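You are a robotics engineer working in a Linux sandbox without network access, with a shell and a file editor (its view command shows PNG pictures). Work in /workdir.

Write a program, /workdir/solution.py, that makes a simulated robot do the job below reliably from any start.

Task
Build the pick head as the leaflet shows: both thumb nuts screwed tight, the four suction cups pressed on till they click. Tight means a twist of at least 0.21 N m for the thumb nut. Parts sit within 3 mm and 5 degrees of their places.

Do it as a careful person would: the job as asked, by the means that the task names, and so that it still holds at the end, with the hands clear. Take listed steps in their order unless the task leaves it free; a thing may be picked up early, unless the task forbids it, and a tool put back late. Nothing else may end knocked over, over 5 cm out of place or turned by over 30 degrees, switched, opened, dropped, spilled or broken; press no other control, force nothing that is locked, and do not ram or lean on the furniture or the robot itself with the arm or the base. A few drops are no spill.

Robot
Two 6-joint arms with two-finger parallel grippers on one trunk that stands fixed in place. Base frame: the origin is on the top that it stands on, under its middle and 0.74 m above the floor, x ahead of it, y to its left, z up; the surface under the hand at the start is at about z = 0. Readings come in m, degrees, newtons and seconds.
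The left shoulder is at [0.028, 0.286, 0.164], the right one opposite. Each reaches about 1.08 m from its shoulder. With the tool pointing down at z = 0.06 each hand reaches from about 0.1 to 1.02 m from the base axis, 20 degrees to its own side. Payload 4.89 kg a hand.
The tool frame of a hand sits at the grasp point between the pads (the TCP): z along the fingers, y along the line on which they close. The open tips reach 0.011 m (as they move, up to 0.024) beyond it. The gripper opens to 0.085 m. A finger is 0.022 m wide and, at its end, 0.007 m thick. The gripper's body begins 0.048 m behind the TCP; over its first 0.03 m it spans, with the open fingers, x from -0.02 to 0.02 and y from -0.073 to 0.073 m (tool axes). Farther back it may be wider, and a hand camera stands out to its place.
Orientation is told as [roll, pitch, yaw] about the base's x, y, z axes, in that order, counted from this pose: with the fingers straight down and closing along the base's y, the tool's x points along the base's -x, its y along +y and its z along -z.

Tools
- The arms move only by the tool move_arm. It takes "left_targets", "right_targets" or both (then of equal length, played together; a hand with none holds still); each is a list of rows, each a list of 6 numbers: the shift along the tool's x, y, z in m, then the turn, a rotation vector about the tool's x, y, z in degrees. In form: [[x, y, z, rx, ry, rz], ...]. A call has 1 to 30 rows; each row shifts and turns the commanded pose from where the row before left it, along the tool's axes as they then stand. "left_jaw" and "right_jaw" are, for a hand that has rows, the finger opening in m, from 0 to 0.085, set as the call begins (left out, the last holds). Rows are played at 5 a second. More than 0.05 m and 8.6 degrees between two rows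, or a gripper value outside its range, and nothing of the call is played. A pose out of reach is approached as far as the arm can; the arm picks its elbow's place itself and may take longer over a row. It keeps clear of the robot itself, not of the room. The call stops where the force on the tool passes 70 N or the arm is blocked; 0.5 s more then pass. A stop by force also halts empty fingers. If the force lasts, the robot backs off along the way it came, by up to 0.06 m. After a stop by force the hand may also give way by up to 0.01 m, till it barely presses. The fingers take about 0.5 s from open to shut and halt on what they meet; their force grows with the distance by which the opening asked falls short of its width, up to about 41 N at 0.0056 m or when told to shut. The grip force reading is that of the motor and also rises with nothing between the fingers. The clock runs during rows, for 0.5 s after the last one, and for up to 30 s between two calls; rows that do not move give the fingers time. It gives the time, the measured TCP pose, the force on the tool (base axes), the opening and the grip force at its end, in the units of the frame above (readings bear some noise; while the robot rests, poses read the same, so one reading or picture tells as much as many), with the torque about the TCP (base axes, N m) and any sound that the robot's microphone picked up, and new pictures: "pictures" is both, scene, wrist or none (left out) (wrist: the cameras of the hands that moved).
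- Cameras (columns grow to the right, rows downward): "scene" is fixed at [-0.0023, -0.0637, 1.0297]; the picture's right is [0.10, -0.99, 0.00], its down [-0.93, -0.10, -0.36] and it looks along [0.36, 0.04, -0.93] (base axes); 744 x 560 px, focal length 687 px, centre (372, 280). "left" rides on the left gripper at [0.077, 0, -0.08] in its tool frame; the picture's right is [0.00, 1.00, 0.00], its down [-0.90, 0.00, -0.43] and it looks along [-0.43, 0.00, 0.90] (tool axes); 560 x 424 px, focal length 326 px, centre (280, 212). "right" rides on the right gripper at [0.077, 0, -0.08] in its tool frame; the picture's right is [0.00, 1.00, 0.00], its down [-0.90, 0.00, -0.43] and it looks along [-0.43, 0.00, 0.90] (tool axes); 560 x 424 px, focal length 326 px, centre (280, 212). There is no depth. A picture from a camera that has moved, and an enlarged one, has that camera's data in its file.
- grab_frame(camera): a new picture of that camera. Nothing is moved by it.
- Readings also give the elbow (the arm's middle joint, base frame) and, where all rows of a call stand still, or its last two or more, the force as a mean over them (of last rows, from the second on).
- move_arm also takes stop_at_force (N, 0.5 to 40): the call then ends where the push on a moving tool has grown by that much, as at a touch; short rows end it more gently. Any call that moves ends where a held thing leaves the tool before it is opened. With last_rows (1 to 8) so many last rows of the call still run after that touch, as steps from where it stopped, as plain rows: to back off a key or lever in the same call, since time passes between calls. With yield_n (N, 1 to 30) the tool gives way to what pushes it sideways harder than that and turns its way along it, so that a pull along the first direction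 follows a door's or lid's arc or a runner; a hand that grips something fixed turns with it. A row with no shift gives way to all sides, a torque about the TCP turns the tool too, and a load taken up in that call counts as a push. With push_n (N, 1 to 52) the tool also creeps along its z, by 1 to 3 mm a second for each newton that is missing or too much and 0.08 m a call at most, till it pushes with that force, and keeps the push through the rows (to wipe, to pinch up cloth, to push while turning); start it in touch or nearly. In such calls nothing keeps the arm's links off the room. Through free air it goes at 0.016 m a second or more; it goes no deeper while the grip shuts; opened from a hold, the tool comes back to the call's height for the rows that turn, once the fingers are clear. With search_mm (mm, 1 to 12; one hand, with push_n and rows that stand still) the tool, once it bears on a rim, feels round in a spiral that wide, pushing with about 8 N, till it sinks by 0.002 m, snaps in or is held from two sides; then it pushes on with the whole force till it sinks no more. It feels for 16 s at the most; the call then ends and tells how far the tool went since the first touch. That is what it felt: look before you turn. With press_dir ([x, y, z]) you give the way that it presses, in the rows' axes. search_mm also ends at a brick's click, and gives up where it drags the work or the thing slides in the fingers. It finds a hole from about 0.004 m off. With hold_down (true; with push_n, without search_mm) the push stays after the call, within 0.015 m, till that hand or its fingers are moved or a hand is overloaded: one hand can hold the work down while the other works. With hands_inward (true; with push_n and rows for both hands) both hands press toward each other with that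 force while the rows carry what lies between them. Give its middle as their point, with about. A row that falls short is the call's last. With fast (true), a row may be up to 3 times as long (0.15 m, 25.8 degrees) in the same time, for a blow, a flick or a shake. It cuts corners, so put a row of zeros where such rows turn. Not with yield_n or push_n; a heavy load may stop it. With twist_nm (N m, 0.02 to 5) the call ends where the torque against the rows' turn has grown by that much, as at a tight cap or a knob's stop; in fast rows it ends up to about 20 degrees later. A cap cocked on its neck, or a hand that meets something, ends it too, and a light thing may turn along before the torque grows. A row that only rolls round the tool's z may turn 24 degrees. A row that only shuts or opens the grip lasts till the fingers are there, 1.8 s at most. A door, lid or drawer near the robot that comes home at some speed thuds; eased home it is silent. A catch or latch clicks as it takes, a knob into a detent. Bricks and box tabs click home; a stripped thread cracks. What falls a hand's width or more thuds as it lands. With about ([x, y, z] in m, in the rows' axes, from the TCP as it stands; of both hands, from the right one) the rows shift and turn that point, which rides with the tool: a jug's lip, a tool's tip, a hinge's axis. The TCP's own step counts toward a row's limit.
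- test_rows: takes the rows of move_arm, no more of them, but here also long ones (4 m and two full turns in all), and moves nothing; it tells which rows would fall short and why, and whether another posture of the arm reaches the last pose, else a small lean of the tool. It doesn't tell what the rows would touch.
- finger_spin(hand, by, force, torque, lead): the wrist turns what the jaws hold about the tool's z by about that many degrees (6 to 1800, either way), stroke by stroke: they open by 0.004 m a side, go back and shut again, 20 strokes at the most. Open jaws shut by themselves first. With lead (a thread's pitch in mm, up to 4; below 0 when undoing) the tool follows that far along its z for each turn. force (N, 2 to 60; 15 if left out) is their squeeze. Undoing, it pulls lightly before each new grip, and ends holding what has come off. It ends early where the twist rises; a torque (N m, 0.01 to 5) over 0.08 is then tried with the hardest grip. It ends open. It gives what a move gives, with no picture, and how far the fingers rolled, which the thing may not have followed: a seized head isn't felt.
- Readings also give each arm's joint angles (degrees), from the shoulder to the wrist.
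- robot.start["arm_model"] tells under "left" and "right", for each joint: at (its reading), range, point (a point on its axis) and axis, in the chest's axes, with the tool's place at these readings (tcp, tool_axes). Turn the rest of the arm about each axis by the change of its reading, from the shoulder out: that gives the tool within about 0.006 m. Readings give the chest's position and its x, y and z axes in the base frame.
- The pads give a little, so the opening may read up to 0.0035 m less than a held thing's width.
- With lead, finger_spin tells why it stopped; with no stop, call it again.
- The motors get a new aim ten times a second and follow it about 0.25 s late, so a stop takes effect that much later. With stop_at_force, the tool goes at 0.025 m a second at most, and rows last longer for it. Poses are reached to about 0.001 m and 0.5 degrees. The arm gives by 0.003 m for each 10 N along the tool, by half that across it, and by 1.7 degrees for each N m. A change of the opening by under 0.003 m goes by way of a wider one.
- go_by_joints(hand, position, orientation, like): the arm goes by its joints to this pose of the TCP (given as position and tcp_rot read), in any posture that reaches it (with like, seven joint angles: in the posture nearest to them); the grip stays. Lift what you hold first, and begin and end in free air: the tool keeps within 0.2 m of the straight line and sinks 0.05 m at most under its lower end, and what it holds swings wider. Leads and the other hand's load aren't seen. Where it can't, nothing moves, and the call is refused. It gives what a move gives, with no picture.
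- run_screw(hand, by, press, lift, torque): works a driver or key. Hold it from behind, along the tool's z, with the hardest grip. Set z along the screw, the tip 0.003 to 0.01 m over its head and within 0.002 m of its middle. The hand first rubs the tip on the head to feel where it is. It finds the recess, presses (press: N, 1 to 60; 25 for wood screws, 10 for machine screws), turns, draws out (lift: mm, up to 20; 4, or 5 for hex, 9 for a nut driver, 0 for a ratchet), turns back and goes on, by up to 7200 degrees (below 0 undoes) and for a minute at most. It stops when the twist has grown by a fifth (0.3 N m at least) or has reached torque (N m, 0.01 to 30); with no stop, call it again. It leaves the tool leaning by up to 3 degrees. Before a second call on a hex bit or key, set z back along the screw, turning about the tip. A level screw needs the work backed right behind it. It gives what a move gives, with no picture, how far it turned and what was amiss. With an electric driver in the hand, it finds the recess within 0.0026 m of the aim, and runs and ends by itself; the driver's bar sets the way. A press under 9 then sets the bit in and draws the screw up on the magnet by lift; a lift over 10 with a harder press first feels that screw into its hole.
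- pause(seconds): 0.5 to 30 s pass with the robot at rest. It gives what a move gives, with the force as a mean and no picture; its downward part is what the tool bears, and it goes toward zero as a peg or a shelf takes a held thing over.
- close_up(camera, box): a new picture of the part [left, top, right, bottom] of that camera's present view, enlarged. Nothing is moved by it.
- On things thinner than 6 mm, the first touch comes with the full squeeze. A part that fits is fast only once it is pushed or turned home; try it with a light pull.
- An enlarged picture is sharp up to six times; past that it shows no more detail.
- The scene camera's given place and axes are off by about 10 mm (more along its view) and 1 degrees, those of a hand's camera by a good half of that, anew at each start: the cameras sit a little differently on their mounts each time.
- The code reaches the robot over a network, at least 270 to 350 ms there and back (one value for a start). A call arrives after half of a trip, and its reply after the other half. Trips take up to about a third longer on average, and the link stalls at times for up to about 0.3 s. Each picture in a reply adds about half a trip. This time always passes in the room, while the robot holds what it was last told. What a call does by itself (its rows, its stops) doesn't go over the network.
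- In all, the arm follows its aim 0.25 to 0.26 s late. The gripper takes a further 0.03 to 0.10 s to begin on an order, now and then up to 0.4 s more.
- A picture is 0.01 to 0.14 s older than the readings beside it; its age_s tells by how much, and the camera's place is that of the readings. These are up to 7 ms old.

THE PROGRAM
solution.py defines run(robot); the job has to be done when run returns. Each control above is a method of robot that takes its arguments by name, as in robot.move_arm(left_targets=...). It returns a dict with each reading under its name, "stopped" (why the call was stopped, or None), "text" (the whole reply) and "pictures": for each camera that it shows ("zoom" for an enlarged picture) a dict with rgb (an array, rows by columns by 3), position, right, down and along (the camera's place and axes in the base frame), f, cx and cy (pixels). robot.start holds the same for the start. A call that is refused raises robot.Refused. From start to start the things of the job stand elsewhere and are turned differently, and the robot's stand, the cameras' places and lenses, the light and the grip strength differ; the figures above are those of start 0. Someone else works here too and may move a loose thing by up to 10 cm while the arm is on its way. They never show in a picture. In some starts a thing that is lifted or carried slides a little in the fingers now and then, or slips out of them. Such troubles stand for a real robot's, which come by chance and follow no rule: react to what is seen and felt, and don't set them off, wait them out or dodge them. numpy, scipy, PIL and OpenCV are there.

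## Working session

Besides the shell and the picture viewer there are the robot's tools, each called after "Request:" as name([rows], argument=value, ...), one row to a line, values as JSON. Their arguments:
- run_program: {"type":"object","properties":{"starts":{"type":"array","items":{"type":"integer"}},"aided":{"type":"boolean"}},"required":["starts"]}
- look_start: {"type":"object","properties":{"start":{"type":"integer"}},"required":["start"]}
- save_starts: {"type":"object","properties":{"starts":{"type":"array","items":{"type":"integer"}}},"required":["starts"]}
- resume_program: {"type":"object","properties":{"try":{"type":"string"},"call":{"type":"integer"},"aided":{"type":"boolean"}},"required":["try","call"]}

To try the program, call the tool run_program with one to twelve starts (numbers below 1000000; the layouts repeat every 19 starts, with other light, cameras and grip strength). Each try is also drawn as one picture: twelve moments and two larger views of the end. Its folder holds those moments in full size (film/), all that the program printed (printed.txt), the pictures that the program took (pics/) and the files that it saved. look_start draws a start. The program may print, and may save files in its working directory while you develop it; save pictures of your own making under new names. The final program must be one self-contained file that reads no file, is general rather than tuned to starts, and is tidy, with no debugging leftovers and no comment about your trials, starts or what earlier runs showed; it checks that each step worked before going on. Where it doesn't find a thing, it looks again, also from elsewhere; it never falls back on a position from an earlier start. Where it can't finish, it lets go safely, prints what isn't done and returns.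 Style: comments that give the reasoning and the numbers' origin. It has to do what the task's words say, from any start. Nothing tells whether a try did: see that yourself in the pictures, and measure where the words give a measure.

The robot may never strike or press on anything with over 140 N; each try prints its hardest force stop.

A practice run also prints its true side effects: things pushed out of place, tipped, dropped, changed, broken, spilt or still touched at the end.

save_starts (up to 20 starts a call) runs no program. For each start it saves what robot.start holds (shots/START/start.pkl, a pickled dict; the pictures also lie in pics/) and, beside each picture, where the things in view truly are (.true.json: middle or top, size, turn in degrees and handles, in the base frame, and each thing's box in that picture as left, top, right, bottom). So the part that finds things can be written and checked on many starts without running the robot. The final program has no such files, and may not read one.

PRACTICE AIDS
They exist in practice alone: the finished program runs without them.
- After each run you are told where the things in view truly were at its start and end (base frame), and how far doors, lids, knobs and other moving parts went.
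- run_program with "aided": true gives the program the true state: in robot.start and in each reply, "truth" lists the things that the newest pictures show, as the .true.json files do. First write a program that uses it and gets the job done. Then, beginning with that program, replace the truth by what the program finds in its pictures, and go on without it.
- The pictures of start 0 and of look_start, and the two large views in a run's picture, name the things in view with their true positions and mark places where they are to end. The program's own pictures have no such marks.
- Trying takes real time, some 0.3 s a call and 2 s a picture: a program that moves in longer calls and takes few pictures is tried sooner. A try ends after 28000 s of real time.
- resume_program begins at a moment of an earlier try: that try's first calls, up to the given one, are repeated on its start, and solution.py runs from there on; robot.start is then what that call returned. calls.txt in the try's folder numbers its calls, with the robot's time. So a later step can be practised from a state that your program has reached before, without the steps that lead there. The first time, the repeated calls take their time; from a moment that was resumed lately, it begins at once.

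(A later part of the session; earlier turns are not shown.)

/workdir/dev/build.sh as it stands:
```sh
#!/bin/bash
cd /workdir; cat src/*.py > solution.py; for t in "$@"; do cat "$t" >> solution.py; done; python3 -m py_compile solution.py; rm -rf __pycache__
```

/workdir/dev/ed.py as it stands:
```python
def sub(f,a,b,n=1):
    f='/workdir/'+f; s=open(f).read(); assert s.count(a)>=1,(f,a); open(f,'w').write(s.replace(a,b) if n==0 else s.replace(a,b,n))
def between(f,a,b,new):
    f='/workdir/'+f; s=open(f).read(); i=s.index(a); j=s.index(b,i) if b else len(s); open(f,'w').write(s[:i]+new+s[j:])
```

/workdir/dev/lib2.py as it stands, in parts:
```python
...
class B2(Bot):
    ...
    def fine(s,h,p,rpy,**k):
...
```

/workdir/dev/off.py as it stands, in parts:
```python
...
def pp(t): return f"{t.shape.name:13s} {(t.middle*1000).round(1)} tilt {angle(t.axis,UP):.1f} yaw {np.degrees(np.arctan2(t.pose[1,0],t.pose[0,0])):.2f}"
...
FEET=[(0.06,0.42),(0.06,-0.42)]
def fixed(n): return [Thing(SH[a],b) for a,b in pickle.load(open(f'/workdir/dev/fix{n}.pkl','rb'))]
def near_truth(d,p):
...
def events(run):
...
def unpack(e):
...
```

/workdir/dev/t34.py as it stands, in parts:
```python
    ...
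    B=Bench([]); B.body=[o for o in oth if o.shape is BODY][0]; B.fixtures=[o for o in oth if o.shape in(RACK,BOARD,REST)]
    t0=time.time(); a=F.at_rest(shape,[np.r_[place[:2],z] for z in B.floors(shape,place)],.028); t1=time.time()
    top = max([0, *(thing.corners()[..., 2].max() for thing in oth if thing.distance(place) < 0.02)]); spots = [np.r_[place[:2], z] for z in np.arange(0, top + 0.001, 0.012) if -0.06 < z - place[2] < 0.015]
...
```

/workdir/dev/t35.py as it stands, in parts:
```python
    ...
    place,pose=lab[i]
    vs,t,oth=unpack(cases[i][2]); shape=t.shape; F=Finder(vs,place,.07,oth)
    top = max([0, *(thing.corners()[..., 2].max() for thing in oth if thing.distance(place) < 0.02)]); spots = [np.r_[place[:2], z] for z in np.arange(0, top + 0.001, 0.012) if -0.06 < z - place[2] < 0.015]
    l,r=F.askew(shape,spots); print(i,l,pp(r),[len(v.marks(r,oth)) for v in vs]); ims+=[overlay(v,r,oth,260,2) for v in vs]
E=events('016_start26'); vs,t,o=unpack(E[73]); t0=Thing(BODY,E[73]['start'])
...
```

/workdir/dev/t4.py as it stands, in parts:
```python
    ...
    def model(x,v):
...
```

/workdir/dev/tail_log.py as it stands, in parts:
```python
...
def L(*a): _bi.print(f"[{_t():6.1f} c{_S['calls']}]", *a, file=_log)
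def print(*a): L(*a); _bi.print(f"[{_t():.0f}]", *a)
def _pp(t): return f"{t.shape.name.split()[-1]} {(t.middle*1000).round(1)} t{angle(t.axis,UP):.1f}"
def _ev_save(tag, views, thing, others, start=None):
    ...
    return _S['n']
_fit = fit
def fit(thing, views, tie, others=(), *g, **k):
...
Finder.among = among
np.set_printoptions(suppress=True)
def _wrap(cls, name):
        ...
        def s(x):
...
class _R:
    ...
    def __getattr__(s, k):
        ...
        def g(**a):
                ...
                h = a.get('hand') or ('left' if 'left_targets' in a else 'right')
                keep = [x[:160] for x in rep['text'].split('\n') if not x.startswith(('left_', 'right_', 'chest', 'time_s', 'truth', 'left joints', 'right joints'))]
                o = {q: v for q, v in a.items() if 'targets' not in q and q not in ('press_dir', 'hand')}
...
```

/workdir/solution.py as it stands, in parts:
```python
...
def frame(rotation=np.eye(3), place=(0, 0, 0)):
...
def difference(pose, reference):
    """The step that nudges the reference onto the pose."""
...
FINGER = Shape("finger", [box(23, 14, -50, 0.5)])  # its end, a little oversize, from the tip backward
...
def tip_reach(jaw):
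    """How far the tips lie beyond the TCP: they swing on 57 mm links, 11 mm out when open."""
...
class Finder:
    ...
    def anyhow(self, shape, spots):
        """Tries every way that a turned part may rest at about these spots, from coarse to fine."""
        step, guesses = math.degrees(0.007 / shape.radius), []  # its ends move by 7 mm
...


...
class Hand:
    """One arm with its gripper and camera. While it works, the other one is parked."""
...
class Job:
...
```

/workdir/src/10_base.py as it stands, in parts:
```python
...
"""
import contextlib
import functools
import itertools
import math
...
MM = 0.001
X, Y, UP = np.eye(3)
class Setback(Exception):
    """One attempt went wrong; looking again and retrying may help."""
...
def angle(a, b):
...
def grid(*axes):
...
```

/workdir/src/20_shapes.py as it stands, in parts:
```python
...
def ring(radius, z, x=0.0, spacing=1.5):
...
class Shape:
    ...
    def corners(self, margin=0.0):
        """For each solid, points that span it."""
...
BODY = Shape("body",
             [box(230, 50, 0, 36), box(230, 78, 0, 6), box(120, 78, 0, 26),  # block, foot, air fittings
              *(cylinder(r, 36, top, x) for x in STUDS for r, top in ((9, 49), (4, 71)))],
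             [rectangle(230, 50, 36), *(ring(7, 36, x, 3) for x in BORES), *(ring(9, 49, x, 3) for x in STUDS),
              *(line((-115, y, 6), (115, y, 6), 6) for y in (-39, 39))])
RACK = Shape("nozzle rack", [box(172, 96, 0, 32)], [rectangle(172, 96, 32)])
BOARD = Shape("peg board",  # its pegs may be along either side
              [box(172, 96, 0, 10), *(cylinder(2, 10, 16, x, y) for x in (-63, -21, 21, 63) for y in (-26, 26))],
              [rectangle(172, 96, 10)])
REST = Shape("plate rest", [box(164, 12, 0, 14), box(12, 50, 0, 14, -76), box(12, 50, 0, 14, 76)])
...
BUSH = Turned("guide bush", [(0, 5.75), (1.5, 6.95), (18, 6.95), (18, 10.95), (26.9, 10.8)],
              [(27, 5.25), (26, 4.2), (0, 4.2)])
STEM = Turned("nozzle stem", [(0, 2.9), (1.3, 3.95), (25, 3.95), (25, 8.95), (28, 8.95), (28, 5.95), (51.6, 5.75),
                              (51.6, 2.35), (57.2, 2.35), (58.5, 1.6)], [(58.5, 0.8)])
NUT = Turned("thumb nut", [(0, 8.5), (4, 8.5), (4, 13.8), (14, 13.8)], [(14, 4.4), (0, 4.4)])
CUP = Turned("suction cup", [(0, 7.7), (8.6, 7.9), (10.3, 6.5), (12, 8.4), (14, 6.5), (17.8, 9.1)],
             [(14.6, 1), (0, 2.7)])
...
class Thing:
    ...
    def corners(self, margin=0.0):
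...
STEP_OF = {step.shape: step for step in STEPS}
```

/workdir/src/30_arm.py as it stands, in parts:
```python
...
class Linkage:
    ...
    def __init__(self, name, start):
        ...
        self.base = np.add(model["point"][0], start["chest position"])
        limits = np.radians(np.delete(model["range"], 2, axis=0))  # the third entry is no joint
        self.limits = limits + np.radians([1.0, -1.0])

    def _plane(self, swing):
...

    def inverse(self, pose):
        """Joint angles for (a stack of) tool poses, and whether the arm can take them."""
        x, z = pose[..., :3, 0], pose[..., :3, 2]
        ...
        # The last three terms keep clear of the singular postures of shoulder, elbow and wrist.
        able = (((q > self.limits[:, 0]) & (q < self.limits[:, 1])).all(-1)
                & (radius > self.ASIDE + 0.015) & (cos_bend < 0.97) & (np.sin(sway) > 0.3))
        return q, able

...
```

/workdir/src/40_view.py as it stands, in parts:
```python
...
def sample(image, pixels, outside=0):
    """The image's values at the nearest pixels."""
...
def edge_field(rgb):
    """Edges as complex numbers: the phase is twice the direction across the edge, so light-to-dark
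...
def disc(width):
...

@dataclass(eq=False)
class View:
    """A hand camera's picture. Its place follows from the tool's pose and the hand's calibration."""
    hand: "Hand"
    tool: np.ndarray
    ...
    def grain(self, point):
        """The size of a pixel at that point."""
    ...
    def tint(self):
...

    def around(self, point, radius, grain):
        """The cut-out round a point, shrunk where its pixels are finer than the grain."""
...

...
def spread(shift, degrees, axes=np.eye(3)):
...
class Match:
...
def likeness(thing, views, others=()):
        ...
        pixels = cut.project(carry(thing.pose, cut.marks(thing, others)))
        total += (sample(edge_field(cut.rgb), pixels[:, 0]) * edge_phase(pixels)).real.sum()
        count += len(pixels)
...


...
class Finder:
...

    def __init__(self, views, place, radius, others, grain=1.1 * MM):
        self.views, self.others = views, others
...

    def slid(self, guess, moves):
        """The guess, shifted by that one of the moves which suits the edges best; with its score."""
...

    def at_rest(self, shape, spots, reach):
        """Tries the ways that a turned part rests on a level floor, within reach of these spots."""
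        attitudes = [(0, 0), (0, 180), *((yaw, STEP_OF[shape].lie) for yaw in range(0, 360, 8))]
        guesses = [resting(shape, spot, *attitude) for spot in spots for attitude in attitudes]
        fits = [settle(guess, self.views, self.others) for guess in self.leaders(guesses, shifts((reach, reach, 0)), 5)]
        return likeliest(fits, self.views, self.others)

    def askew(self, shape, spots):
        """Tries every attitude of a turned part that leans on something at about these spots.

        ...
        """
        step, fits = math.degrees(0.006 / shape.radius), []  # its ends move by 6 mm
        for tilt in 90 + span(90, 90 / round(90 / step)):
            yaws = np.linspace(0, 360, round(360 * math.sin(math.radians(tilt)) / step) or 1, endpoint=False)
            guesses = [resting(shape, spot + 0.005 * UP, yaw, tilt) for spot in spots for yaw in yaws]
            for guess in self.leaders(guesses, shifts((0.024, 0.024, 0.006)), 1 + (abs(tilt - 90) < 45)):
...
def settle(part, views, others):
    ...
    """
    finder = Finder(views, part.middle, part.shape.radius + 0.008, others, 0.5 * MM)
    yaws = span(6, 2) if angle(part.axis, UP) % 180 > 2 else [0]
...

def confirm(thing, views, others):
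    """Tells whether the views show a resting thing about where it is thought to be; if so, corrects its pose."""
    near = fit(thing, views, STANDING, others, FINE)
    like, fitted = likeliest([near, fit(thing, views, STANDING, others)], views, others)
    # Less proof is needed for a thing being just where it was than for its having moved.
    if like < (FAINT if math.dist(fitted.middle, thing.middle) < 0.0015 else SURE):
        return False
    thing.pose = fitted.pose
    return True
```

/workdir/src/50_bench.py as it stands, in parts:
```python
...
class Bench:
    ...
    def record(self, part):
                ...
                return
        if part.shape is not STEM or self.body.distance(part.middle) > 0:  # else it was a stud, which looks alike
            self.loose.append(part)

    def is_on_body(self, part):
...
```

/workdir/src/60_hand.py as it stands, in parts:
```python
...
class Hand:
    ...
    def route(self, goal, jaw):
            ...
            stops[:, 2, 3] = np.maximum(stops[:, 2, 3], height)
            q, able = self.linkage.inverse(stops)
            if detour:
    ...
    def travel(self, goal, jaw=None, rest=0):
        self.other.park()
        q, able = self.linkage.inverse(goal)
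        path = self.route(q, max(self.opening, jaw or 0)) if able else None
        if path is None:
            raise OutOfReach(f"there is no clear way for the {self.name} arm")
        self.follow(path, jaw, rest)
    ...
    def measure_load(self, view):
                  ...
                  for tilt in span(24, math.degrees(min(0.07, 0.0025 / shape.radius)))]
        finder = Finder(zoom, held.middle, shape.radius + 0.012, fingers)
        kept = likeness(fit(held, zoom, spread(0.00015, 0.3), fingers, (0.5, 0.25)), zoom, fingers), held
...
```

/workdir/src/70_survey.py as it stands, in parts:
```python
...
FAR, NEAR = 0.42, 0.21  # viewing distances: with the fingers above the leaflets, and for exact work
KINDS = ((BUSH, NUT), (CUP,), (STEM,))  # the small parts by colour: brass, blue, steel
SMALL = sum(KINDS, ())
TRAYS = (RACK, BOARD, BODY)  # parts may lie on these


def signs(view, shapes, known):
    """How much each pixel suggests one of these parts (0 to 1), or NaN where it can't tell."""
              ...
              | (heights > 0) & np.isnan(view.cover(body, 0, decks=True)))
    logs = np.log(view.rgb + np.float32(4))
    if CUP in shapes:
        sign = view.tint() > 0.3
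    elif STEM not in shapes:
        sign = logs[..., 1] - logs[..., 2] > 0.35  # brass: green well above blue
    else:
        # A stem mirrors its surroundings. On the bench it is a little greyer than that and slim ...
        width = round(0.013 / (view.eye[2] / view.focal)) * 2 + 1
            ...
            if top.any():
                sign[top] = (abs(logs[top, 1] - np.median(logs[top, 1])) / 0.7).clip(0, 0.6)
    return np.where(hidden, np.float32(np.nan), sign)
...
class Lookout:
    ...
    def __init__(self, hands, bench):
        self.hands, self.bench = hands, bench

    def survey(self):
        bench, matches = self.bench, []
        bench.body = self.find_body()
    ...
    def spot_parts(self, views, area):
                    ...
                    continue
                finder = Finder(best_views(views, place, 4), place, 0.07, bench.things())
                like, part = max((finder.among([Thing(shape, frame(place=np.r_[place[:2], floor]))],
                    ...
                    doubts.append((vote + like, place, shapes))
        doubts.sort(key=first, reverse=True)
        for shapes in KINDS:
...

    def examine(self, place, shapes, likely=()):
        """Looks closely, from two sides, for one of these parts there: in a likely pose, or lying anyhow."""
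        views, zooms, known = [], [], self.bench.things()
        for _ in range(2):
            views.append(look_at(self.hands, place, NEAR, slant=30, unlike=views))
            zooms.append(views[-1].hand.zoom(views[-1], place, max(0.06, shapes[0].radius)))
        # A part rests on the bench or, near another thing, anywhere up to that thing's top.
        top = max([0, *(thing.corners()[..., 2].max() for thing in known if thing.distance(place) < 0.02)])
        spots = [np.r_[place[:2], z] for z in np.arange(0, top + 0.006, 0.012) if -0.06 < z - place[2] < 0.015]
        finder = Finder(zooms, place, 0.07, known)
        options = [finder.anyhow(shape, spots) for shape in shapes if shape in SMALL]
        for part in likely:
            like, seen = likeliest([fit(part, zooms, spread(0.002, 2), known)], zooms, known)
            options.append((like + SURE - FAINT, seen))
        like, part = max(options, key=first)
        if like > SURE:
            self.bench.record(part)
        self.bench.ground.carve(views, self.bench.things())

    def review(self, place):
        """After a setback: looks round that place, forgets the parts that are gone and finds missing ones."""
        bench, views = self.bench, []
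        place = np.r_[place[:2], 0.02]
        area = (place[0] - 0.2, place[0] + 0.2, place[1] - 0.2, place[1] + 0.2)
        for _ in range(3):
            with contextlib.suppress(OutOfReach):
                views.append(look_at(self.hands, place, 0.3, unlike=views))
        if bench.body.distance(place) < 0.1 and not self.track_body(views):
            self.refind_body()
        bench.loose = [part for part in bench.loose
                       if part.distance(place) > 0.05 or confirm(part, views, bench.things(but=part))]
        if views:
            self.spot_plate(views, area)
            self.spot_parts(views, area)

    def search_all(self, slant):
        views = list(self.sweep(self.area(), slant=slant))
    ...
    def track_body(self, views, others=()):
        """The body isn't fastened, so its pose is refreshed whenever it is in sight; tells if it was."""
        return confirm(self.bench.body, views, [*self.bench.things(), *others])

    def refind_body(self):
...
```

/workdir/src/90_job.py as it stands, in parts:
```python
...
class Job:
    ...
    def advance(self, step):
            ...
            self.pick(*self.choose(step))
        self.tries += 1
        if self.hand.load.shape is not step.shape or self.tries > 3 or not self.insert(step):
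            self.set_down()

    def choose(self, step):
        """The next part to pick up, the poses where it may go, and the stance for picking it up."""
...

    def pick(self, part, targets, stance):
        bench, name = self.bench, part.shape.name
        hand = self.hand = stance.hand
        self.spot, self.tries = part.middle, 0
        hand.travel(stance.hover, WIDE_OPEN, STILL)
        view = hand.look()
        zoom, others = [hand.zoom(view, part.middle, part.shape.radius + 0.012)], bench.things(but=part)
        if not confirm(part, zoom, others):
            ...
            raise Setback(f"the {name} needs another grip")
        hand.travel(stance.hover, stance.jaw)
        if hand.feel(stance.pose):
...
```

View /workdir/runs/016_start26/film.png

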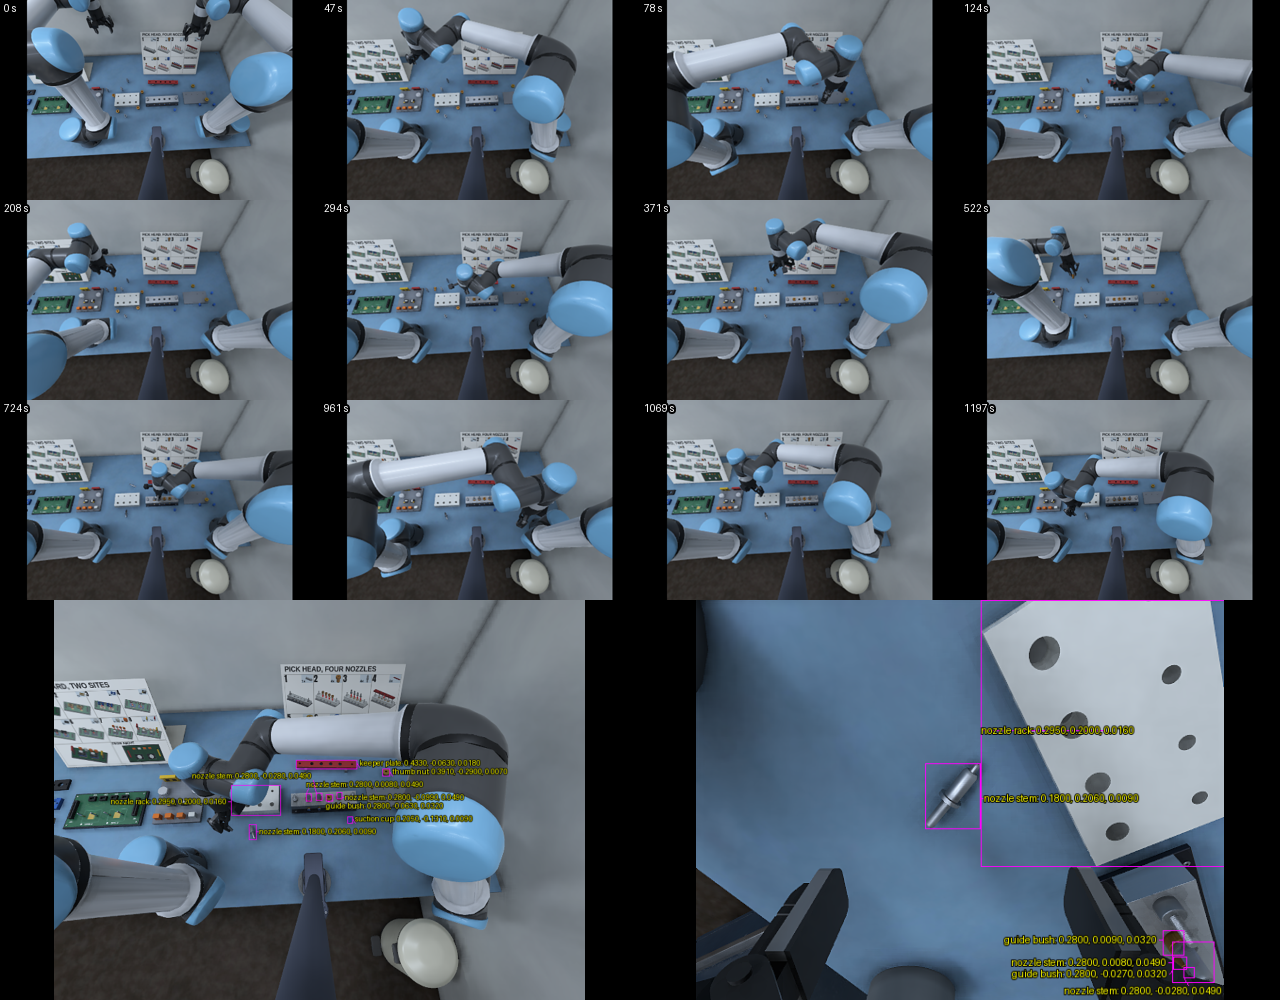

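```bash
cd /workdir/dev && cat > /tmp/e.py <<'E'
import sys; sys.path.insert(0,'/workdir/dev')
from ed import *
f='src/30_arm.py'
sub(f,'''        limits = np.radians(np.delete(model["range"], 2, axis=0))  # the third entry is no joint
        self.limits = limits + np.radians([1.0, -1.0])
''','''        self.limits = np.radians(np.delete(model["range"], 2, axis=0))  # the third entry is no joint
''')
sub(f,'''    def inverse(self, pose):
        """Joint angles for (a stack of) tool poses, and whether the arm can take them."""''','''    def inverse(self, pose, spare=0.03):
        """Joint angles for (a stack of) tool poses, and whether the arm can take them with so many radians to spare."""''')
sub(f,'''        able = (((q > self.limits[:, 0]) & (q < self.limits[:, 1])).all(-1)
                & (radius > self.ASIDE + 0.015) & (cos_bend < 0.97) & (np.sin(sway) > 0.3))''','''        able = (((q > self.limits[:, 0] + spare) & (q < self.limits[:, 1] - spare)).all(-1)
                & (radius > self.ASIDE * (1.08 + spare)) & (bend > 0.22 + spare) & (np.sin(sway) > 0.27 + spare))''')
f='src/60_hand.py'
sub(f,'q, able = self.linkage.inverse(stops)','q, able = self.linkage.inverse(stops, spare=0)')
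sub(f,'''        q, able = self.linkage.inverse(goal)
        path = self.route(q, max(self.opening, jaw or 0)) if able else None
        if path is None:
''','''        q, able = self.linkage.inverse(goal, spare=0.01)
        path = self.route(q, max(self.opening, jaw or 0)) if able else None
        if path is None:
            self.mishaps.append(q)
''')
sub(f,'finder = Finder(zoom, held.middle, shape.radius + 0.012, fingers)','finder = Finder(shape, zoom, held.middle, shape.radius + 0.012, fingers)')
f='src/40_view.py'
sub(f,'''    def around(self, point''','''    def hue(self, shape):
        """How much each pixel has the part's colour; clearly so from 1 on. Steel has none of its own."""
        if shape is CUP:
            return self.tint() / 0.3
        if shape in (BUSH, NUT):  # brass: green well above blue
            return np.log((self.rgb[..., 1] + np.float32(4)) / (self.rgb[..., 2] + np.float32(4))) / 0.35
        return np.ones(self.rgb.shape[:2])

    def edges(self, shape):
        """The edge field where it could come from that shape: this leaves out shadows and most clutter."""
        return edge_field(self.rgb) * self.clear * cv2.dilate(np.uint8(self.hue(shape) > 0.5), disc(5))

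    def around(self, point''')
sub(f,'sample(edge_field(cut.rgb), pixels[:, 0])','sample(cut.edges(thing.shape), pixels[:, 0])')
between(f,'    def __init__(self, views, place, radius, others','    def slid','''    def __init__(self, shape, views, place, radius, others, grain=1.1 * MM):
        self.shape, self.views, self.others = shape, views, others
        self.cuts = [view.around(place, radius, grain) for view in views]
        self.maps = [EdgeMap(cut.edges(shape), shape.radius / cut.grain(place)) for cut in self.cuts]

''')
sub(f,'def at_rest(self, shape, spots, reach):','def at_rest(self, spots, reach):')
sub(f,'''range(0, 360, 8))]
        guesses = [resting(shape, spot, *attitude)''','''range(0, 360, 8))]
        guesses = [resting(self.shape, spot, *attitude)''')
sub(f,'STEP_OF[shape].lie) for yaw in range(0, 360, 8))]','STEP_OF[self.shape].lie) for yaw in range(0, 360, 8))]')
sub(f,'def askew(self, shape, spots):','def askew(self, spots):')
sub(f,'math.degrees(0.006 / shape.radius), []','math.degrees(0.006 / self.shape.radius), []')
sub(f,'resting(shape, spot + 0.005 * UP','resting(self.shape, spot + 0.005 * UP')
sub(f,'Finder(views, part.middle,','Finder(part.shape, views, part.middle,',0)
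between(f,'def confirm(',None,'''def confirm(thing, views, others):
    """Tells whether the views show a resting thing about where it is thought to be; if so, corrects its pose.

    Less proof is needed for a thing being just where it was than for its having moved.
    """
    stayed = fit(thing, views, spread((0.0005, 0.0005, 0), (0, 0, 0.3)), others, FINE)
    moved = settle(thing, views, others) if thing.shape in SMALL else fit(thing, views, STANDING, others)
    like_stayed, like_moved = (likeness(fitted, views, others) for fitted in (stayed, moved))
    if like_moved > max(SURE, like_stayed + 0.04):
        thing.pose = moved.pose
    elif like_stayed > FAINT:
        thing.pose = stayed.pose
    return like_moved > SURE or like_stayed > FAINT
''')
sub('src/70_survey.py','''KINDS = ((BUSH, NUT), (CUP,), (STEM,))  # the small parts by colour: brass, blue, steel
SMALL = sum(KINDS, ())
''','')
sub('src/20_shapes.py','''

@dataclass(eq=False)
class Thing''','''KINDS = ((BUSH, NUT), (CUP,), (STEM,))  # the small parts by colour: brass, blue, steel
SMALL = sum(KINDS, ())


@dataclass(eq=False)
class Thing''')
f='src/70_survey.py'
between(f,'    logs = np.log(view.rgb + np.float32(4))','        # A stem mirrors','''    if STEM not in shapes:
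        sign = view.hue(shapes[0]) > 1
    else:
''')
sub(f,'''                sign[top] = (abs(logs[top, 1] - np.median(logs[top, 1])) / 0.7).clip(0, 0.6)''','''                light = np.log(view.rgb[top, 1] + 4.0)
                sign[top] = (abs(light - np.median(light)) / 0.7).clip(0, 0.6)''')
E
python3 /tmp/e.py; sed -i 's/F=Finder(vs,place,.07,oth)/F=Finder(shape,vs,place,.07,oth)/; s/F.at_rest(shape,/F.at_rest(/; s/F.askew(shape,/F.askew(/' t34.py t35.py; OMP_NUM_THREADS=1 timeout 570 python3 t34.py 0 5 52 73 54 55 56 57 58 59 60 61 62 1 16 42 44 45 48 65 64 68
```

```text
0 stem +0.58 +0.60 | 5 stem n0.16 n0.32 | 52 stem -0.27 +0.58 | 73 stem +0.59 +0.58 | 54 nut +0.56 +0.64 | 55 cup +0.73 +0.74 | 56 cup +0.72 +0.73 | 57 cup +0.62 -0.45 | 58 cup +0.74 +0.75 | 59 cup n0.17 n0.09 | 60 cup -0.07 -0.37 | 61 cup +0.70 +0.68 | 62 cup +0.69 +0.69 | 1 bush +0.78 +0.74 | 16 bush +0.74 +0.75 | 42 bush +0.80 +0.81 | 44 bush +0.63 +0.64 | 45 bush +0.58 +0.61 | 48 bush +0.82 +0.83 | 65 bush +0.75 +0.75 | 64 bush n0.17 n0.28 | 68 bush n0.28 n0.28 | [11.779712200164795, 60.63907313346863]
```

```bash
cd /workdir/dev && python3 - <<'E'
from ed import *
sub('src/40_view.py','''        if shape in (BUSH, NUT):  # brass: green well above blue
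            return np.log((self.rgb[..., 1] + np.float32(4)) / (self.rgb[..., 2] + np.float32(4))) / 0.35
''','''        if shape in (BUSH, NUT):  # brass has more green than blue, unless it mirrors the bench
            return 0.5 + np.log((self.rgb[..., 1] + np.float32(4)) / (self.rgb[..., 2] + np.float32(4))) / 0.7
''')
E
sed -i 's/b=F.askew(spots)/b=F.askew(spots) if ASK else a/; s/^sel=/import os; ASK=os.environ.get("ASK")\nsel=/' t34.py; OMP_NUM_THREADS=1 timeout 570 python3 t34.py 54 1 2 15 16 42 44 45 46 47 48 49 65 66 67 69 70 64 68
```

```text
54 nut +0.58 +0.58 | 1 bush +0.88 +0.88 | 2 bush +0.85 +0.85 | 15 bush +0.76 +0.76 | 16 bush +0.91 +0.91 | 42 bush +0.89 +0.89 | 44 bush +0.70 +0.70 | 45 bush +0.65 +0.65 | 46 bush +0.77 +0.77 | 47 bush +0.77 +0.77 | 48 bush +0.88 +0.88 | 49 bush +0.80 +0.80 | 65 bush +0.80 +0.80 | 66 bush +0.82 +0.82 | 67 bush +0.76 +0.76 | 69 bush +0.72 +0.72 | 70 bush +0.81 +0.81 | 64 bush n0.19 n0.19 | 68 bush n0.24 n0.24 | [12.00561261177063, 0.03241777420043945]
```

```bash
cd /workdir/dev && cat > /tmp/e.py <<'E'
import sys; sys.path.insert(0,'/workdir/dev')
from ed import *
f='src/70_survey.py'
sub(f,'''        self.hands, self.bench = hands, bench

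''','''        self.hands, self.bench = hands, bench
        self.blanks = []  # places that were examined in vain

''')
between(f,'                finder = Finder(best_views','        doubts.sort','''                near = best_views(views, place, 4)
                like, part = max((Finder(shape, near, place, 0.07, bench.things()).upright(bench.floors(shape, place))
                                  for shape in bench.missing(shapes)), key=first)
                if like > SURE:
                    bench.record(part)
                else:
                    blanks = sum(math.dist(place, blank) < 0.015 for blank in self.blanks)
                    doubts.append((vote + like - 0.3 * blanks, place, shapes))
''')
between(f,'    def examine(','    def review(','''    def examine(self, place, shapes, likely=()):
        """Looks closely for one of these parts there, from two sides; if one half shows, from two more."""
        views, self.blanks = [], [*self.blanks, place]
        for _ in range(2):
            zooms = []
            for _ in range(2):
                views.append(look_at(self.hands, place, NEAR, slant=30, unlike=views))
                zooms.append(views[-1].hand.zoom(views[-1], place, max(0.06, shapes[0].radius)))
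            like, part = self.identify(zooms, place, shapes, likely)
            if not 0.4 < like <= SURE:
                break
            place = part.middle
        if like > SURE:
            self.blanks.pop()
            self.bench.record(part)
        self.bench.ground.carve(views, self.bench.things())

    def identify(self, zooms, place, shapes, likely):
        """What lies at the place, and its likeness. The less likely an attitude, the better it has to fit."""
        known, options = self.bench.things(), []
        finders = [Finder(shape, zooms, place, 0.07, known) for shape in shapes if shape in SMALL]
        for part in likely:
            seen = fit(part, zooms, spread(0.002, 2), known)
            options.append((likeness(seen, zooms, known) + SURE - FAINT, seen))
        for finder in finders:
            like, seen = finder.at_rest(self.bench.floors(finder.shape, place), 0.028)
            tipped = settle_askew(seen, zooms, known, 6)
            options += [(like, seen), (likeness(tipped, zooms, known) - 0.1, tipped)]
        if max(options, key=first)[0] <= SURE:
            # It may lean on a thing near by, anywhere up to that thing's top.
            top = max([0, *(thing.corners()[..., 2].max() for thing in known if thing.distance(place) < 0.02)])
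            floors = [z for z in np.arange(0, top + MM, 0.012) if -0.06 < z - place[2] < 0.015]
            options += [finder.askew(floors or [0]) for finder in finders]
        return max(options, key=first)

''')
sub(f,'''        return confirm(self.bench.body, views, [*self.bench.things(), *others])
''','''        # Seen end-on, the body's own edges say little about its place lengthwise, but its bushes' rims do.
        body = Thing(copy.copy(BODY), self.bench.body.pose)
        rims = [ring(10.8, 45, part.pose[0, 3] / MM) for part in self.bench.fitted if part.shape is BUSH]
        body.shape.marks = np.vstack([BODY.marks, *rims])
        seen = confirm(body, views, [*self.bench.things(), *others])
        self.bench.body.pose = body.pose
        return seen
''')
sub('src/10_base.py','import contextlib\n','import contextlib\nimport copy\n')
f='src/40_view.py'
sub(f,'''        self.shape, self.views, self.others = shape, views, others
''','''        self.shape, self.views, self.place, self.others = shape, views, place, others
''')
between(f,'    def at_rest(','        fits = [settle(guess','''    def resting(self, floors, attitudes):
        return [resting(self.shape, np.r_[self.place[:2], z], *attitude) for z in floors for attitude in attitudes]

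    def upright(self, floors):
        """Tries the part standing upright at these heights."""
        return max((self.among(self.resting([z], [(0, 0)]), shifts((0.012, 0.012, 0)), STANDING) for z in floors),
                   key=first)

    def at_rest(self, floors, reach):
        """Tries the ways that a turned part rests on a level floor: upright, on its head, or lying any way round."""
        lying = [(yaw, STEP_OF[self.shape].lie) for yaw in range(0, 360, 8)]
        guesses = self.resting(floors, [(0, 0), (0, 180), *lying])
''')
sub(f,'def askew(self, spots):','def askew(self, floors):')
sub(f,'leans on something at about these spots, from coarse to fine.','XX') if 'at about these spots, from coarse' in open('/workdir/'+f).read() else None
sub(f,'that leans on something at about these spots.','that leans on something, from about these heights up.')
sub(f,'''            guesses = [resting(self.shape, spot + 0.005 * UP, yaw, tilt) for spot in spots for yaw in yaws]
''','''            guesses = self.resting(np.add(floors, 0.005), grid(yaws, [tilt]))
''')
f='src/50_bench.py'
sub(f,'''        if part.shape is not STEM or self.body.distance(part.middle) > 0:  # else it was a stud, which looks alike
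            self.loose.append(part)
''','''        # It is nothing new if it lies within a known part of its kind, or is a stud, which looks like a stem.
        alike = [thing for thing in self.things() if thing.shape is part.shape] + [self.body] * (part.shape is STEM)
        if all(thing.distance(part.middle) > 0 for thing in alike):
            self.loose.append(part)
''')
f='src/90_job.py'
between(f,'        view = hand.look()\n        zoom, others','        hand.travel(stance.hover, stance.jaw)','''        if not self.lookout.recheck(part, hand.look()):
            raise Setback(f"a {name} isn't where it was")
        stance = plan_pick([hand], part, targets)
        if stance is None:
            return
''')
sub(f,'''    def pick(self, part, targets, stance):
''','''    def pick(self, part, targets, stance):
        """Picks the part up, unless a last look shows that it lies otherwise and needs another plan."""
''')
sub(f,'''        self.tries += 1
        if self.hand.load.shape is not step.shape or self.tries > 3 or not self.insert(step):
            self.set_down()
''','''        self.tries += 1
        load = self.hand.load
        if load and (load.shape is not step.shape or self.tries > 3 or not self.insert(step)):
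            self.set_down()
''')
sub('src/70_survey.py','''    def review(self, place):''','''    def recheck(self, part, view):
        """Corrects the poses of a part and its neighbours from close by; forgets the part if it isn't there."""
        bench, others = self.bench, self.bench.things(but=part)
        zoom = [view.hand.zoom(view, part.middle, part.shape.radius + 0.012)]
        there = confirm(part, zoom, others)
        if part.shape in SMALL:  # from afar, some look much the same however they rest
            finder = Finder(part.shape, zoom, part.middle, part.shape.radius + 0.012, others)
            like, seen = finder.at_rest([part.corners()[..., 2].min()], 0.008)
            if like > max(SURE, likeness(part, zoom, others) + 0.1):
                part.pose, there = seen.pose, True
        for other in bench.loose:
            if other is not part and other.distance(part.middle) < 0.05:
                confirm(other, [view], bench.things(but=other))
        if not there:
            bench.loose.remove(part)
        return there

    def review(self, place):''')
E
python3 /tmp/e.py; cat > t34.py <<'E'
from off import *
cases=pickle.load(open('cases.pkl','rb')); lab=pickle.load(open('lab.pkl','rb'))
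sel=[int(a) for a in sys.argv[1:]] or lab; t0=time.time()
for i in sel:
    place,pose=lab[i]
    vs,t,oth=unpack(cases[i][2]); shape=t.shape
    B=Bench([]); B.body=[o for o in oth if o.shape is BODY][0]; B.fixtures=[o for o in oth if o.shape in(RACK,BOARD,REST)]; B.loose=[o for o in oth if o.shape in STEP_OF]
    x=Lookout([],B).identify(vs,place,[shape],())
    if pose is None: s=f'n{x[0]:.2f}'
    else: r=Thing(shape,pose); s=('+' if math.dist(r.middle,x[1].middle)<.0015 and angle(r.axis,x[1].axis)<4 else '-')+f'{x[0]:.2f}'
    print(i,shape.name[-4:].strip(),s,end=' | ',flush=True)
print(time.time()-t0)
E
(OMP_NUM_THREADS=1 timeout 570 python3 t34.py > /tmp/o1 2>&1 &) ; OMP_NUM_THREADS=1 timeout 500 python3 t14.py 0 1 3 4 7 10 11 16 17 18 2; sleep 20; cat /tmp/o1
```

```text
0 14 11.8s [] []
1 14 12.4s [] []
3 13 16.3s [] ['stem[285 150  52]*', 'stem[264 228  40]', 'stem[267 312  40]', 'stem[267 270  40]', 'stem[261 183  40]']
4 12 14.7s [] ['stem[318 207  40]*', 'stem[369 300   8]*', 'stem[219 264  40]', 'stem[219 180  40]', 'stem[222 306  40]']
7 12 18.4s [] [' cup[ 237 -314    8]*', 'stem[381 244  52]*', 'stem[270 136  40]', 'stem[ 513 -155    8]', 'stem[270 178  40]', 'stem[270 220  40]']
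10 13 16.6s [] ['stem[360 120   8]*', 'stem[258 177  40]', 'stem[252 222  40]', 'stem[249 264  40]', 'stem[246 306  40]']
11 12 13.7s [] ['stem[390 201  28]*', 'stem[285 213  40]*', 'stem[288 171  40]', 'stem[288 255  40]', 'stem[288 297  40]']
16 13 11.1s [] [' nut[ 186 -285    8]*']
17 14 10.6s [] []
18 12 12.3s [] ['stem[150 292  40]*', 'stem[342 367   8]*', 'stem[279 -62  40]', 'stem[279 262  40]', 'stem[279 -26  40]']
2 14 11.6s [] []
0 stem +0.58 | 1 bush +0.88 | 2 bush +0.85 | 3 stem +0.69 | 4 stem +0.68 | 5 stem n0.32 | 6 stem n0.30 | 7 stem n0.33 | 8 stem +0.63 | 9 stem +0.69 | 10 stem +0.64 | 11 stem n0.38 | 12 stem n0.36 | 13 stem +0.65 | 14 stem +0.59 | 15 bush +0.76 | 16 bush +0.91 | 27 stem n0.37 | 28 stem +0.59 | 29 stem +0.39 | 30 stem +0.61 | 31 stem +0.40 | 32 stem n0.33 | 33 stem +0.59 | 34 stem n0.49 | 35 stem n0.40 | 36 stem +0.57 | 
```

```bash
cd /workdir/dev && python3 - <<'E'
from ed import *
f='dev/tail_log.py'
between(f,'_fit = fit','np.set_printoptions','''def _who(k=3): return '/'.join(f.name for f in _tb.extract_stack(limit=k + 1)[:-2] if f.name != 'g')
_confirm = confirm
def confirm(thing, views, others):
    p = thing.pose; ok = _confirm(thing, views, others); d = difference(thing.pose, p); tag = _who()
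    sv = Thing(BODY, thing.pose) if thing.shape.name == 'body' else thing
    L(f"  #{_ev_save(tag, views, sv, others, p)} {tag} {_pp(thing)} d{(d[:2]*1000).round(1)} {np.degrees(d[5]):.1f} L{likeness(thing, views, others):.2f}", '' if ok else 'NO')
    return ok
_recheck = Lookout.recheck
def _rck(self, part, view):
    a = part.axis; ok = _recheck(self, part, view)
    if angle(a, part.axis) > 8: L(f"  recheck changed {_pp(part)}")
    return ok
Lookout.recheck = _rck
_measure = Hand.measure_load
def _ms(self, view):
    p = self.held; _S['zooms'] = []; _measure(self, view); r = self.held; z = [replace(_S['zooms'][-1], robot=np.empty((0, 4)))]
    half, tip = self.width / 2 + 0.0063, tip_reach(self.width); fg = [Thing(FINGER, self.pose @ frame(place=(0, y, tip))) for y in (-half, half)]
    L(f"  #{_ev_save('load', z, r, [], p.pose)} load {_pp(r)} d{((r.middle - p.middle)*1000).round(1)} {angle(r.axis, p.axis):.1f} L{likeness(r, z, fg):.2f}")
Hand.measure_load = _ms
_zoom = Hand.zoom
def _zm(self, *a): v = _zoom(self, *a); _S['zooms'] = [v]; return v
Hand.zoom = _zm
_sight = Job.sight_on_body
def _sg(self, part):
    r = _sight(self, part); k = self.bench.things(); s = r or part
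    L(f"  #{_ev_save('seat', _S['zooms'], s, k, part.pose)} seat {_pp(s)} L{likeness(s, _S['zooms'], k):.2f}", '' if r else 'NO'); return r
Job.sight_on_body = _sg
_identify = Lookout.identify
def _idf(self, zooms, place, shapes, likely):
    like, r = _identify(self, zooms, place, shapes, likely)
    L(f"  #{_ev_save('search', zooms, r, self.bench.things(), place)} search {_pp(r)} L{like:.2f}"); return like, r
Lookout.identify = _idf
_upright = Finder.upright
def _upr(self, floors):
    like, r = _upright(self, floors)
    if like > .45: L(f"  spot {_pp(r)} L{like:.2f}")
    return like, r
Finder.upright = _upr
''')
sub(f,"'truth', 'left joints'","'truth', 'head pan', 'left joints'")
E
cd .. && dev/build.sh dev/tail_log.py && python3 -c "
import ast;ast.parse(open('solution.py').read())"; sleep 100; cat /tmp/o1
```

```text
0 stem +0.58 | 1 bush +0.88 | 2 bush +0.85 | 3 stem +0.69 | 4 stem +0.68 | 5 stem n0.32 | 6 stem n0.30 | 7 stem n0.33 | 8 stem +0.63 | 9 stem +0.69 | 10 stem +0.64 | 11 stem n0.38 | 12 stem n0.36 | 13 stem +0.65 | 14 stem +0.59 | 15 bush +0.76 | 16 bush +0.91 | 27 stem n0.37 | 28 stem +0.59 | 29 stem +0.39 | 30 stem +0.61 | 31 stem +0.40 | 32 stem n0.33 | 33 stem +0.59 | 34 stem n0.49 | 35 stem n0.40 | 36 stem +0.57 | 37 stem n0.42 | 38 stem n0.40 | 39 stem +0.60 | 40 stem +0.64 | 41 stem +0.65 | 42 bush +0.89 | 43 stem +0.60 | 44 bush +0.70 | 45 bush +0.65 | 46 bush +0.77 | 47 bush +0.77 | 48 bush +0.88 | 49 bush +0.80 | 50 stem +0.56 | 51 stem +0.61 | 52 stem +0.58 | 53 stem +0.54 | 54 nut +0.58 | 55 cup +0.73 | 56 cup +0.72 | 57 cup +0.62 | 58 cup +0.74 | 59 cup n0.17 | 60 cup -0.37 | 61 cup +0.70 | 62 cup +0.69 | 63 stem +0.67 | 64 bush n0.29 | 65 bush +0.80 | 66 bush +0.82 | 67 bush +0.76 | 68 bush n0.28 | 69 bush +0.72 | 70 bush +0.81 | 71 stem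 +0.60 | 72 stem +0.57 | 73 stem +0.59 | 74 stem n0.39 | 75 stem n0.29 | 76 stem n0.28 | 77 stem n0.32 | 78 stem +0.58 | 79 stem n0.30 | 80 stem n0.39 | 
```

```bash
cd /workdir/dev && cat > t37.py <<'E'
from off import *
for run in sys.argv[1:]:
    E=events(run); dd={}; t0=time.time()
    for n,e in E.items():
        if e['tag'] not in('pick/confirm','track_body/confirm','review/confirm'): continue
        vs,t,o=unpack(e); s=Thing(t.shape,e['start'])
        B=Bench([]); B.body=[x for x in o if x.shape is BODY][0]; Lk=Lookout([],B)
        if t.shape is BODY:
            B.body=s; rest=[x for x in o if x.shape is not BODY]
            B.fitted=[Thing(BUSH,np.linalg.inv(s.pose)@x.pose) for x in rest if x.shape is BUSH and abs(x.pose[2,3]-.018)<.001 and s.distance(x.middle)<0]
            B.loose=[x for x in rest if not(x.shape is BUSH and abs(x.pose[2,3]-.018)<.001 and s.distance(x.middle)<0)]; ok=Lk.track_body(vs)
        elif e['tag']=='pick/confirm':
            B.loose=[s]+[x for x in o if x.shape is not BODY]; B.loose=B.loose
            vs[0].hand.zoom=lambda v,*a:v
            B2=[x for x in B.loose]; ok=Lk.recheck(s,vs[0]) if 1 else 0
        else: ok=confirm(s,vs,o)
        d=math.dist(s.middle,t.middle)*1000; dd.setdefault(e['tag'],[]).append(d)
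        if d>.7 or not ok or angle(s.axis,t.axis)>3: print(run,n,e['tag'],pp(s)[:55],'d',((s.middle-t.middle)*1000).round(1),f'a{angle(s.axis,t.axis):.0f} L{likeness(t,vs,o):.2f}->{likeness(s,vs,o):.2f}',ok)
    print(run,{k:(len(v),round(float(np.median(v)),2)) for k,v in dd.items()},time.time()-t0)
E
(OMP_NUM_THREADS=1 timeout 570 python3 t37.py 016_start23 > /tmp/o1 2>&1 &) ; OMP_NUM_THREADS=1 timeout 500 python3 t37.py 016_start26 013_start1 015_start10; sleep 5; cat /tmp/o1
```

```text
Traceback (most recent call last):
  File "/workdir/dev/t37.py", line 15, in <module>
    B2=[x for x in B.loose]; ok=Lk.recheck(s,vs[0]) if 1 else 0
                                ~~~~~~~~~~^^^^^^^^^
  File "solution_src", line 1474, in recheck
  File "solution_src", line 814, in confirm
  File "solution_src", line 650, in fit
  File "solution_src", line 566, in marks
TypeError: 'NoneType' object is not subscriptable
81 stem n0.38 | 82 stem n0.37 | Traceback (most recent call last):
  File "/workdir/dev/t37.py", line 15, in <module>
    B2=[x for x in B.loose]; ok=Lk.recheck(s,vs[0]) if 1 else 0
                                ~~~~~~~~~~^^^^^^^^^
  File "solution_src", line 1474, in recheck
  File "solution_src", line 814, in confirm
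  File "solution_src", line 650, in fit
  File "solution_src", line 566, in marks
TypeError: 'NoneType' object is not subscriptable
```

```bash
cd /workdir/dev && sed -i 's/B.loose=\[s\]+\[x for x in o if x.shape is not BODY\]; B.loose=B.loose/B.loose=[s]; B.fixtures=[x for x in o if x.shape is not BODY]/' t37.py; (OMP_NUM_THREADS=1 timeout 570 python3 t37.py 016_start23 > /tmp/o2 2>&1 &) ; OMP_NUM_THREADS=1 timeout 500 python3 t37.py 016_start26 013_start1 015_start10; sleep 5; cat /tmp/o2
```

```text
016_start26 50 track_body/confirm body          [280.3 -45.3  35.5] tilt 0.0 yaw 89.78 d [ 0.1  0.7 -0. ] a0 L0.81->0.84 True
016_start26 58 track_body/confirm body          [279.7 -44.8  35.5] tilt 0.0 yaw 89.70 d [ 0.1  1.2 -0. ] a0 L0.96->0.97 True
016_start26 70 pick/confirm nozzle stem   [419.2 167.3   9.1] tilt 99.8 yaw 91.54 d [-0.8  0.4 -0. ] a2 L0.54->0.57 True
016_start26 73 track_body/confirm body          [280.3 -44.2  35.5] tilt 0.0 yaw 89.94 d [-0.1 -4.1 -0. ] a0 L0.60->0.61 True
016_start26 75 track_body/confirm body          [280.7 -44.7  35.5] tilt 0.0 yaw 90.02 d [-0.  -1.3 -0. ] a0 L0.64->0.67 True
016_start26 76 track_body/confirm body          [280.6 -44.3  35.5] tilt 0.0 yaw 89.98 d [ 0. -1.  0.] a0 L0.56->0.56 True
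016_start26 {'pick/confirm': (17, 0.01), 'track_body/confirm': (16, 0.21), 'review/confirm': (2, 0.02)} 15.666066884994507
013_start1 52 track_body/confirm body          [279.5   4.9  35.5] tilt 0.0 yaw 89.94 d [ 0.2 -1.2  0. ] a0 L0.47->0.51 True
013_start1 {'pick/confirm': (17, 0.01), 'track_body/confirm': (34, 0.08)} 22.167678117752075
015_start10 {'pick/confirm': (7, 0.03), 'track_body/confirm': (6, 0.07), 'review/confirm': (10, 0.02)} 8.474564552307129
```

```bash
cat /tmp/o2
```

```text
016_start23 47 pick/confirm keeper plate  [368.3  42.8  16.9] tilt 0.3 yaw 100.56 d [-0.2 -1.4  0. ] a0 L0.48->0.47 True
016_start23 78 review/confirm nozzle stem   [364.3 296.8   9.2] tilt 97.5 yaw -139.47 d [0.4 0.3 0. ] a6 L0.03->0.03 False
016_start23 95 pick/confirm nozzle stem   [ 400.2 -259.1    9.6] tilt 98.0 yaw 178. d [-0.   0.7 -0. ] a2 L0.40->0.52 True
016_start23 118 pick/confirm thumb nut     [  88.9 -182.4    7. ] tilt 180.0 yaw -16 d [-0.8 -1.8 -0. ] a180 L0.64->0.84 True
016_start23 163 pick/confirm suction cup   [99.  31.1  8.4] tilt 86.0 yaw 162.70 d [-1.7  2.  -0.5] a86 L0.39->0.57 True
016_start23 167 pick/confirm suction cup   [99.2 31.2  8.4] tilt 86.0 yaw 162.75 d [-0.5 -0.1 -0.5] a86 L0.21->0.77 True
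016_start23 170 pick/confirm suction cup   [97.8 31.8  0.6] tilt 39.5 yaw -66.00 d [-1.4 -0.1 -0. ] a4 L0.60->0.51 True
016_start23 174 pick/confirm suction cup   [98.9 30.8  0.6] tilt 39.5 yaw -60.45 d [-0.1 -0.9  0. ] a6 L0.44->0.50 True
016_start23 178 pick/confirm suction cup   [92.8 33.8 -2.8] tilt 86.0 yaw 162.97 d [-6.1  1.7 -3.4] a125 L0.50->0.55 True
016_start23 181 review/confirm suction cup   [99.7 31.6  0.6] tilt 39.5 yaw -67.81 d [-0.2  0.5 -0. ] a5 L0.52->0.52 True
016_start23 182 pick/confirm suction cup   [99.2 32.1  0.6] tilt 39.5 yaw -64.87 d [-0.1  0.4  0. ] a3 L0.57->0.51 True
016_start23 186 pick/confirm suction cup   [98.9 31.3  0.6] tilt 39.5 yaw -60.06 d [-0.2 -0.3  0. ] a6 L0.45->0.50 True
016_start23 189 review/confirm suction cup   [99.8 31.6  0.6] tilt 39.5 yaw -69.39 d [-0.   0.5 -0. ] a7 L0.54->0.53 True
016_start23 190 pick/confirm suction cup   [99.  31.1  0.6] tilt 39.5 yaw -58.65 d [-0.2 -0.5  0. ] a6 L0.56->0.46 True
016_start23 193 review/confirm suction cup   [99.7 31.2  0.6] tilt 39.5 yaw -68.40 d [-0.   0.2 -0. ] a6 L0.55->0.53 True
016_start23 194 pick/confirm suction cup   [99.  30.8  0.6] tilt 39.5 yaw -59.77 d [-0.2 -0.8  0. ] a6 L0.58->0.48 True
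016_start23 {'pick/confirm': (49, 0.03), 'review/confirm': (13, 0.1), 'track_body/confirm': (39, 0.07)} 57.526830434799194
```

Request:
run_program(starts=[22,35])

```text
start 22: the program ran to its end; ended at 961 s after 342 calls; force stops 0; side effects: none; picture: runs/017_start22/film.png
truly, at the start (base frame, m): guide bush middle [0.277, 0.359, 0.014], turned 100.0 degrees; nozzle stem middle [0.407, 0.264, 0.029], turned -112.0 degrees; guide bush middle [0.213, 0.374, 0.014], turned 100.0 degrees; nozzle stem middle [0.284, 0.155, 0.036], turned 117.0 degrees; guide bush middle [0.189, 0.061, 0.014], turned -14.0 degrees; nozzle stem middle [0.177, 0.109, 0.029], turned -48.0 degrees; guide bush middle [0.443, -0.044, 0.014], turned -53.0 degrees; nozzle stem middle [0.347, -0.122, 0.029], turned 68.0 degrees; keeper plate middle [0.389, 0.085, 0.018], turned -87.0 degrees; suction cup middle [0.196, -0.031, 0.009], turned 34.0 degrees; suction cup middle [0.384, -0.061, 0.009], turned 80.0 degrees; suction cup middle [0.171, -0.131, 0.009], turned -164.0 degrees; thumb nut middle [0.391, -0.111, 0.007], turned 90.0 degrees; leaflet middle [0.59, 0.076, 0.133], turned -96.0 degrees; red plug-in card middle [0.39, 0.478, 0.028], turned 0.0 degrees; heat sink middle [0.343, 0.46, 0.018], turned -90.0 degrees
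truly, at the end (base frame, m): nozzle stem middle [0.278, -0.013, 0.049], turned 178.0 degrees; nozzle stem middle [0.278, 0.024, 0.049], turned 123.0 degrees; nozzle stem middle [0.278, 0.059, 0.049], turned -59.0 degrees; nozzle stem middle [0.278, -0.049, 0.049], turned 59.0 degrees; keeper plate middle [0.278, 0.006, 0.053], turned -90.0 degrees; suction cup middle [0.278, -0.049, 0.081], turned 24.0 degrees; suction cup middle [0.278, 0.024, 0.081], turned 155.0 degrees; suction cup middle [0.278, -0.013, 0.081], turned 99.0 degrees; suction cup middle [0.278, 0.059, 0.081], turned -174.0 degrees; thumb nut middle [0.279, -0.095, 0.064], turned 70.0 degrees; thumb nut middle [0.278, 0.105, 0.064], turned 96.0 degrees
[961] the pick head is built
[961] fitted 15 real 1344 cpu 92 calls 342

start 35: the program ran to its end; ended at 837 s after 403 calls; force stops 0; side effects: none; picture: runs/017_start35/film.png
truly, at the start (base frame, m): guide bush middle [0.389, 0.206, 0.014], turned 25.0 degrees; nozzle stem middle [0.15, 0.078, 0.029], turned 179.0 degrees; guide bush middle [0.401, 0.081, 0.014], turned -118.0 degrees; guide bush middle [0.327, 0.23, 0.014], turned 25.0 degrees; nozzle stem middle [0.302, 0.401, 0.029], turned -178.0 degrees; guide bush middle [0.125, 0.216, 0.014], turned -164.0 degrees; nozzle stem middle [0.227, 0.384, 0.029], turned 74.0 degrees; keeper plate middle [0.344, -0.033, 0.018], turned -86.0 degrees; suction cup middle [0.095, -0.096, 0.009], turned 101.0 degrees; suction cup middle [0.202, -0.157, 0.009], turned 158.0 degrees; suction cup middle [0.138, -0.202, 0.009], turned 115.0 degrees; suction cup middle [0.106, -0.026, 0.009], turned -123.0 degrees; thumb nut middle [0.028, -0.224, 0.007], turned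 -78.0 degrees; thumb nut middle [0.188, -0.284, 0.013], turned 127.0 degrees; leaflet middle [0.562, 0.041, 0.133], turned -95.0 degrees; red plug-in card middle [0.34, 0.478, 0.028], turned 0.0 degrees
truly, at the end (base frame, m): nozzle stem middle [0.23, 0.059, 0.049], turned 177.0 degrees; nozzle stem middle [0.231, -0.013, 0.049], turned 93.0 degrees; nozzle stem middle [0.231, -0.049, 0.049], turned 2.0 degrees; nozzle stem middle [0.231, 0.023, 0.049], turned -116.0 degrees; keeper plate middle [0.23, 0.006, 0.053], turned -90.0 degrees; suction cup middle [0.095, -0.096, 0.009], turned 101.0 degrees; suction cup middle [0.202, -0.157, 0.009], turned 158.0 degrees; suction cup middle [0.138, -0.202, 0.009], turned 115.0 degrees; suction cup middle [0.106, -0.026, 0.009], turned -123.0 degrees; thumb nut middle [0.23, -0.095, 0.071], turned -16.0 degrees; thumb nut middle [0.186, -0.288, 0.014], turned 71.0 degrees
[334] setback: the right arm fell short
[423] setback: the right arm fell short
[557] setback: a thumb nut isn't where it was
[580] setback: a thumb nut isn't where it was
[611] setback: the fingers didn't get the thumb nut
[674] setback: the left arm fell short
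[699] setback: the left arm fell short
[725] setback: the left arm fell short
[742] setback: the left arm fell short
[758] setback: the left arm fell short
[786] setback: the left arm fell short
[808] setback: the left arm fell short
[828] setback: the left arm fell short
[828] stopped: too many setbacks
[837] not done: 1 x thumb nut to fit, 4 x suction cup to fit, 1 x nut to tighten
[837] fitted 10 real 1012 cpu 107 calls 403
```

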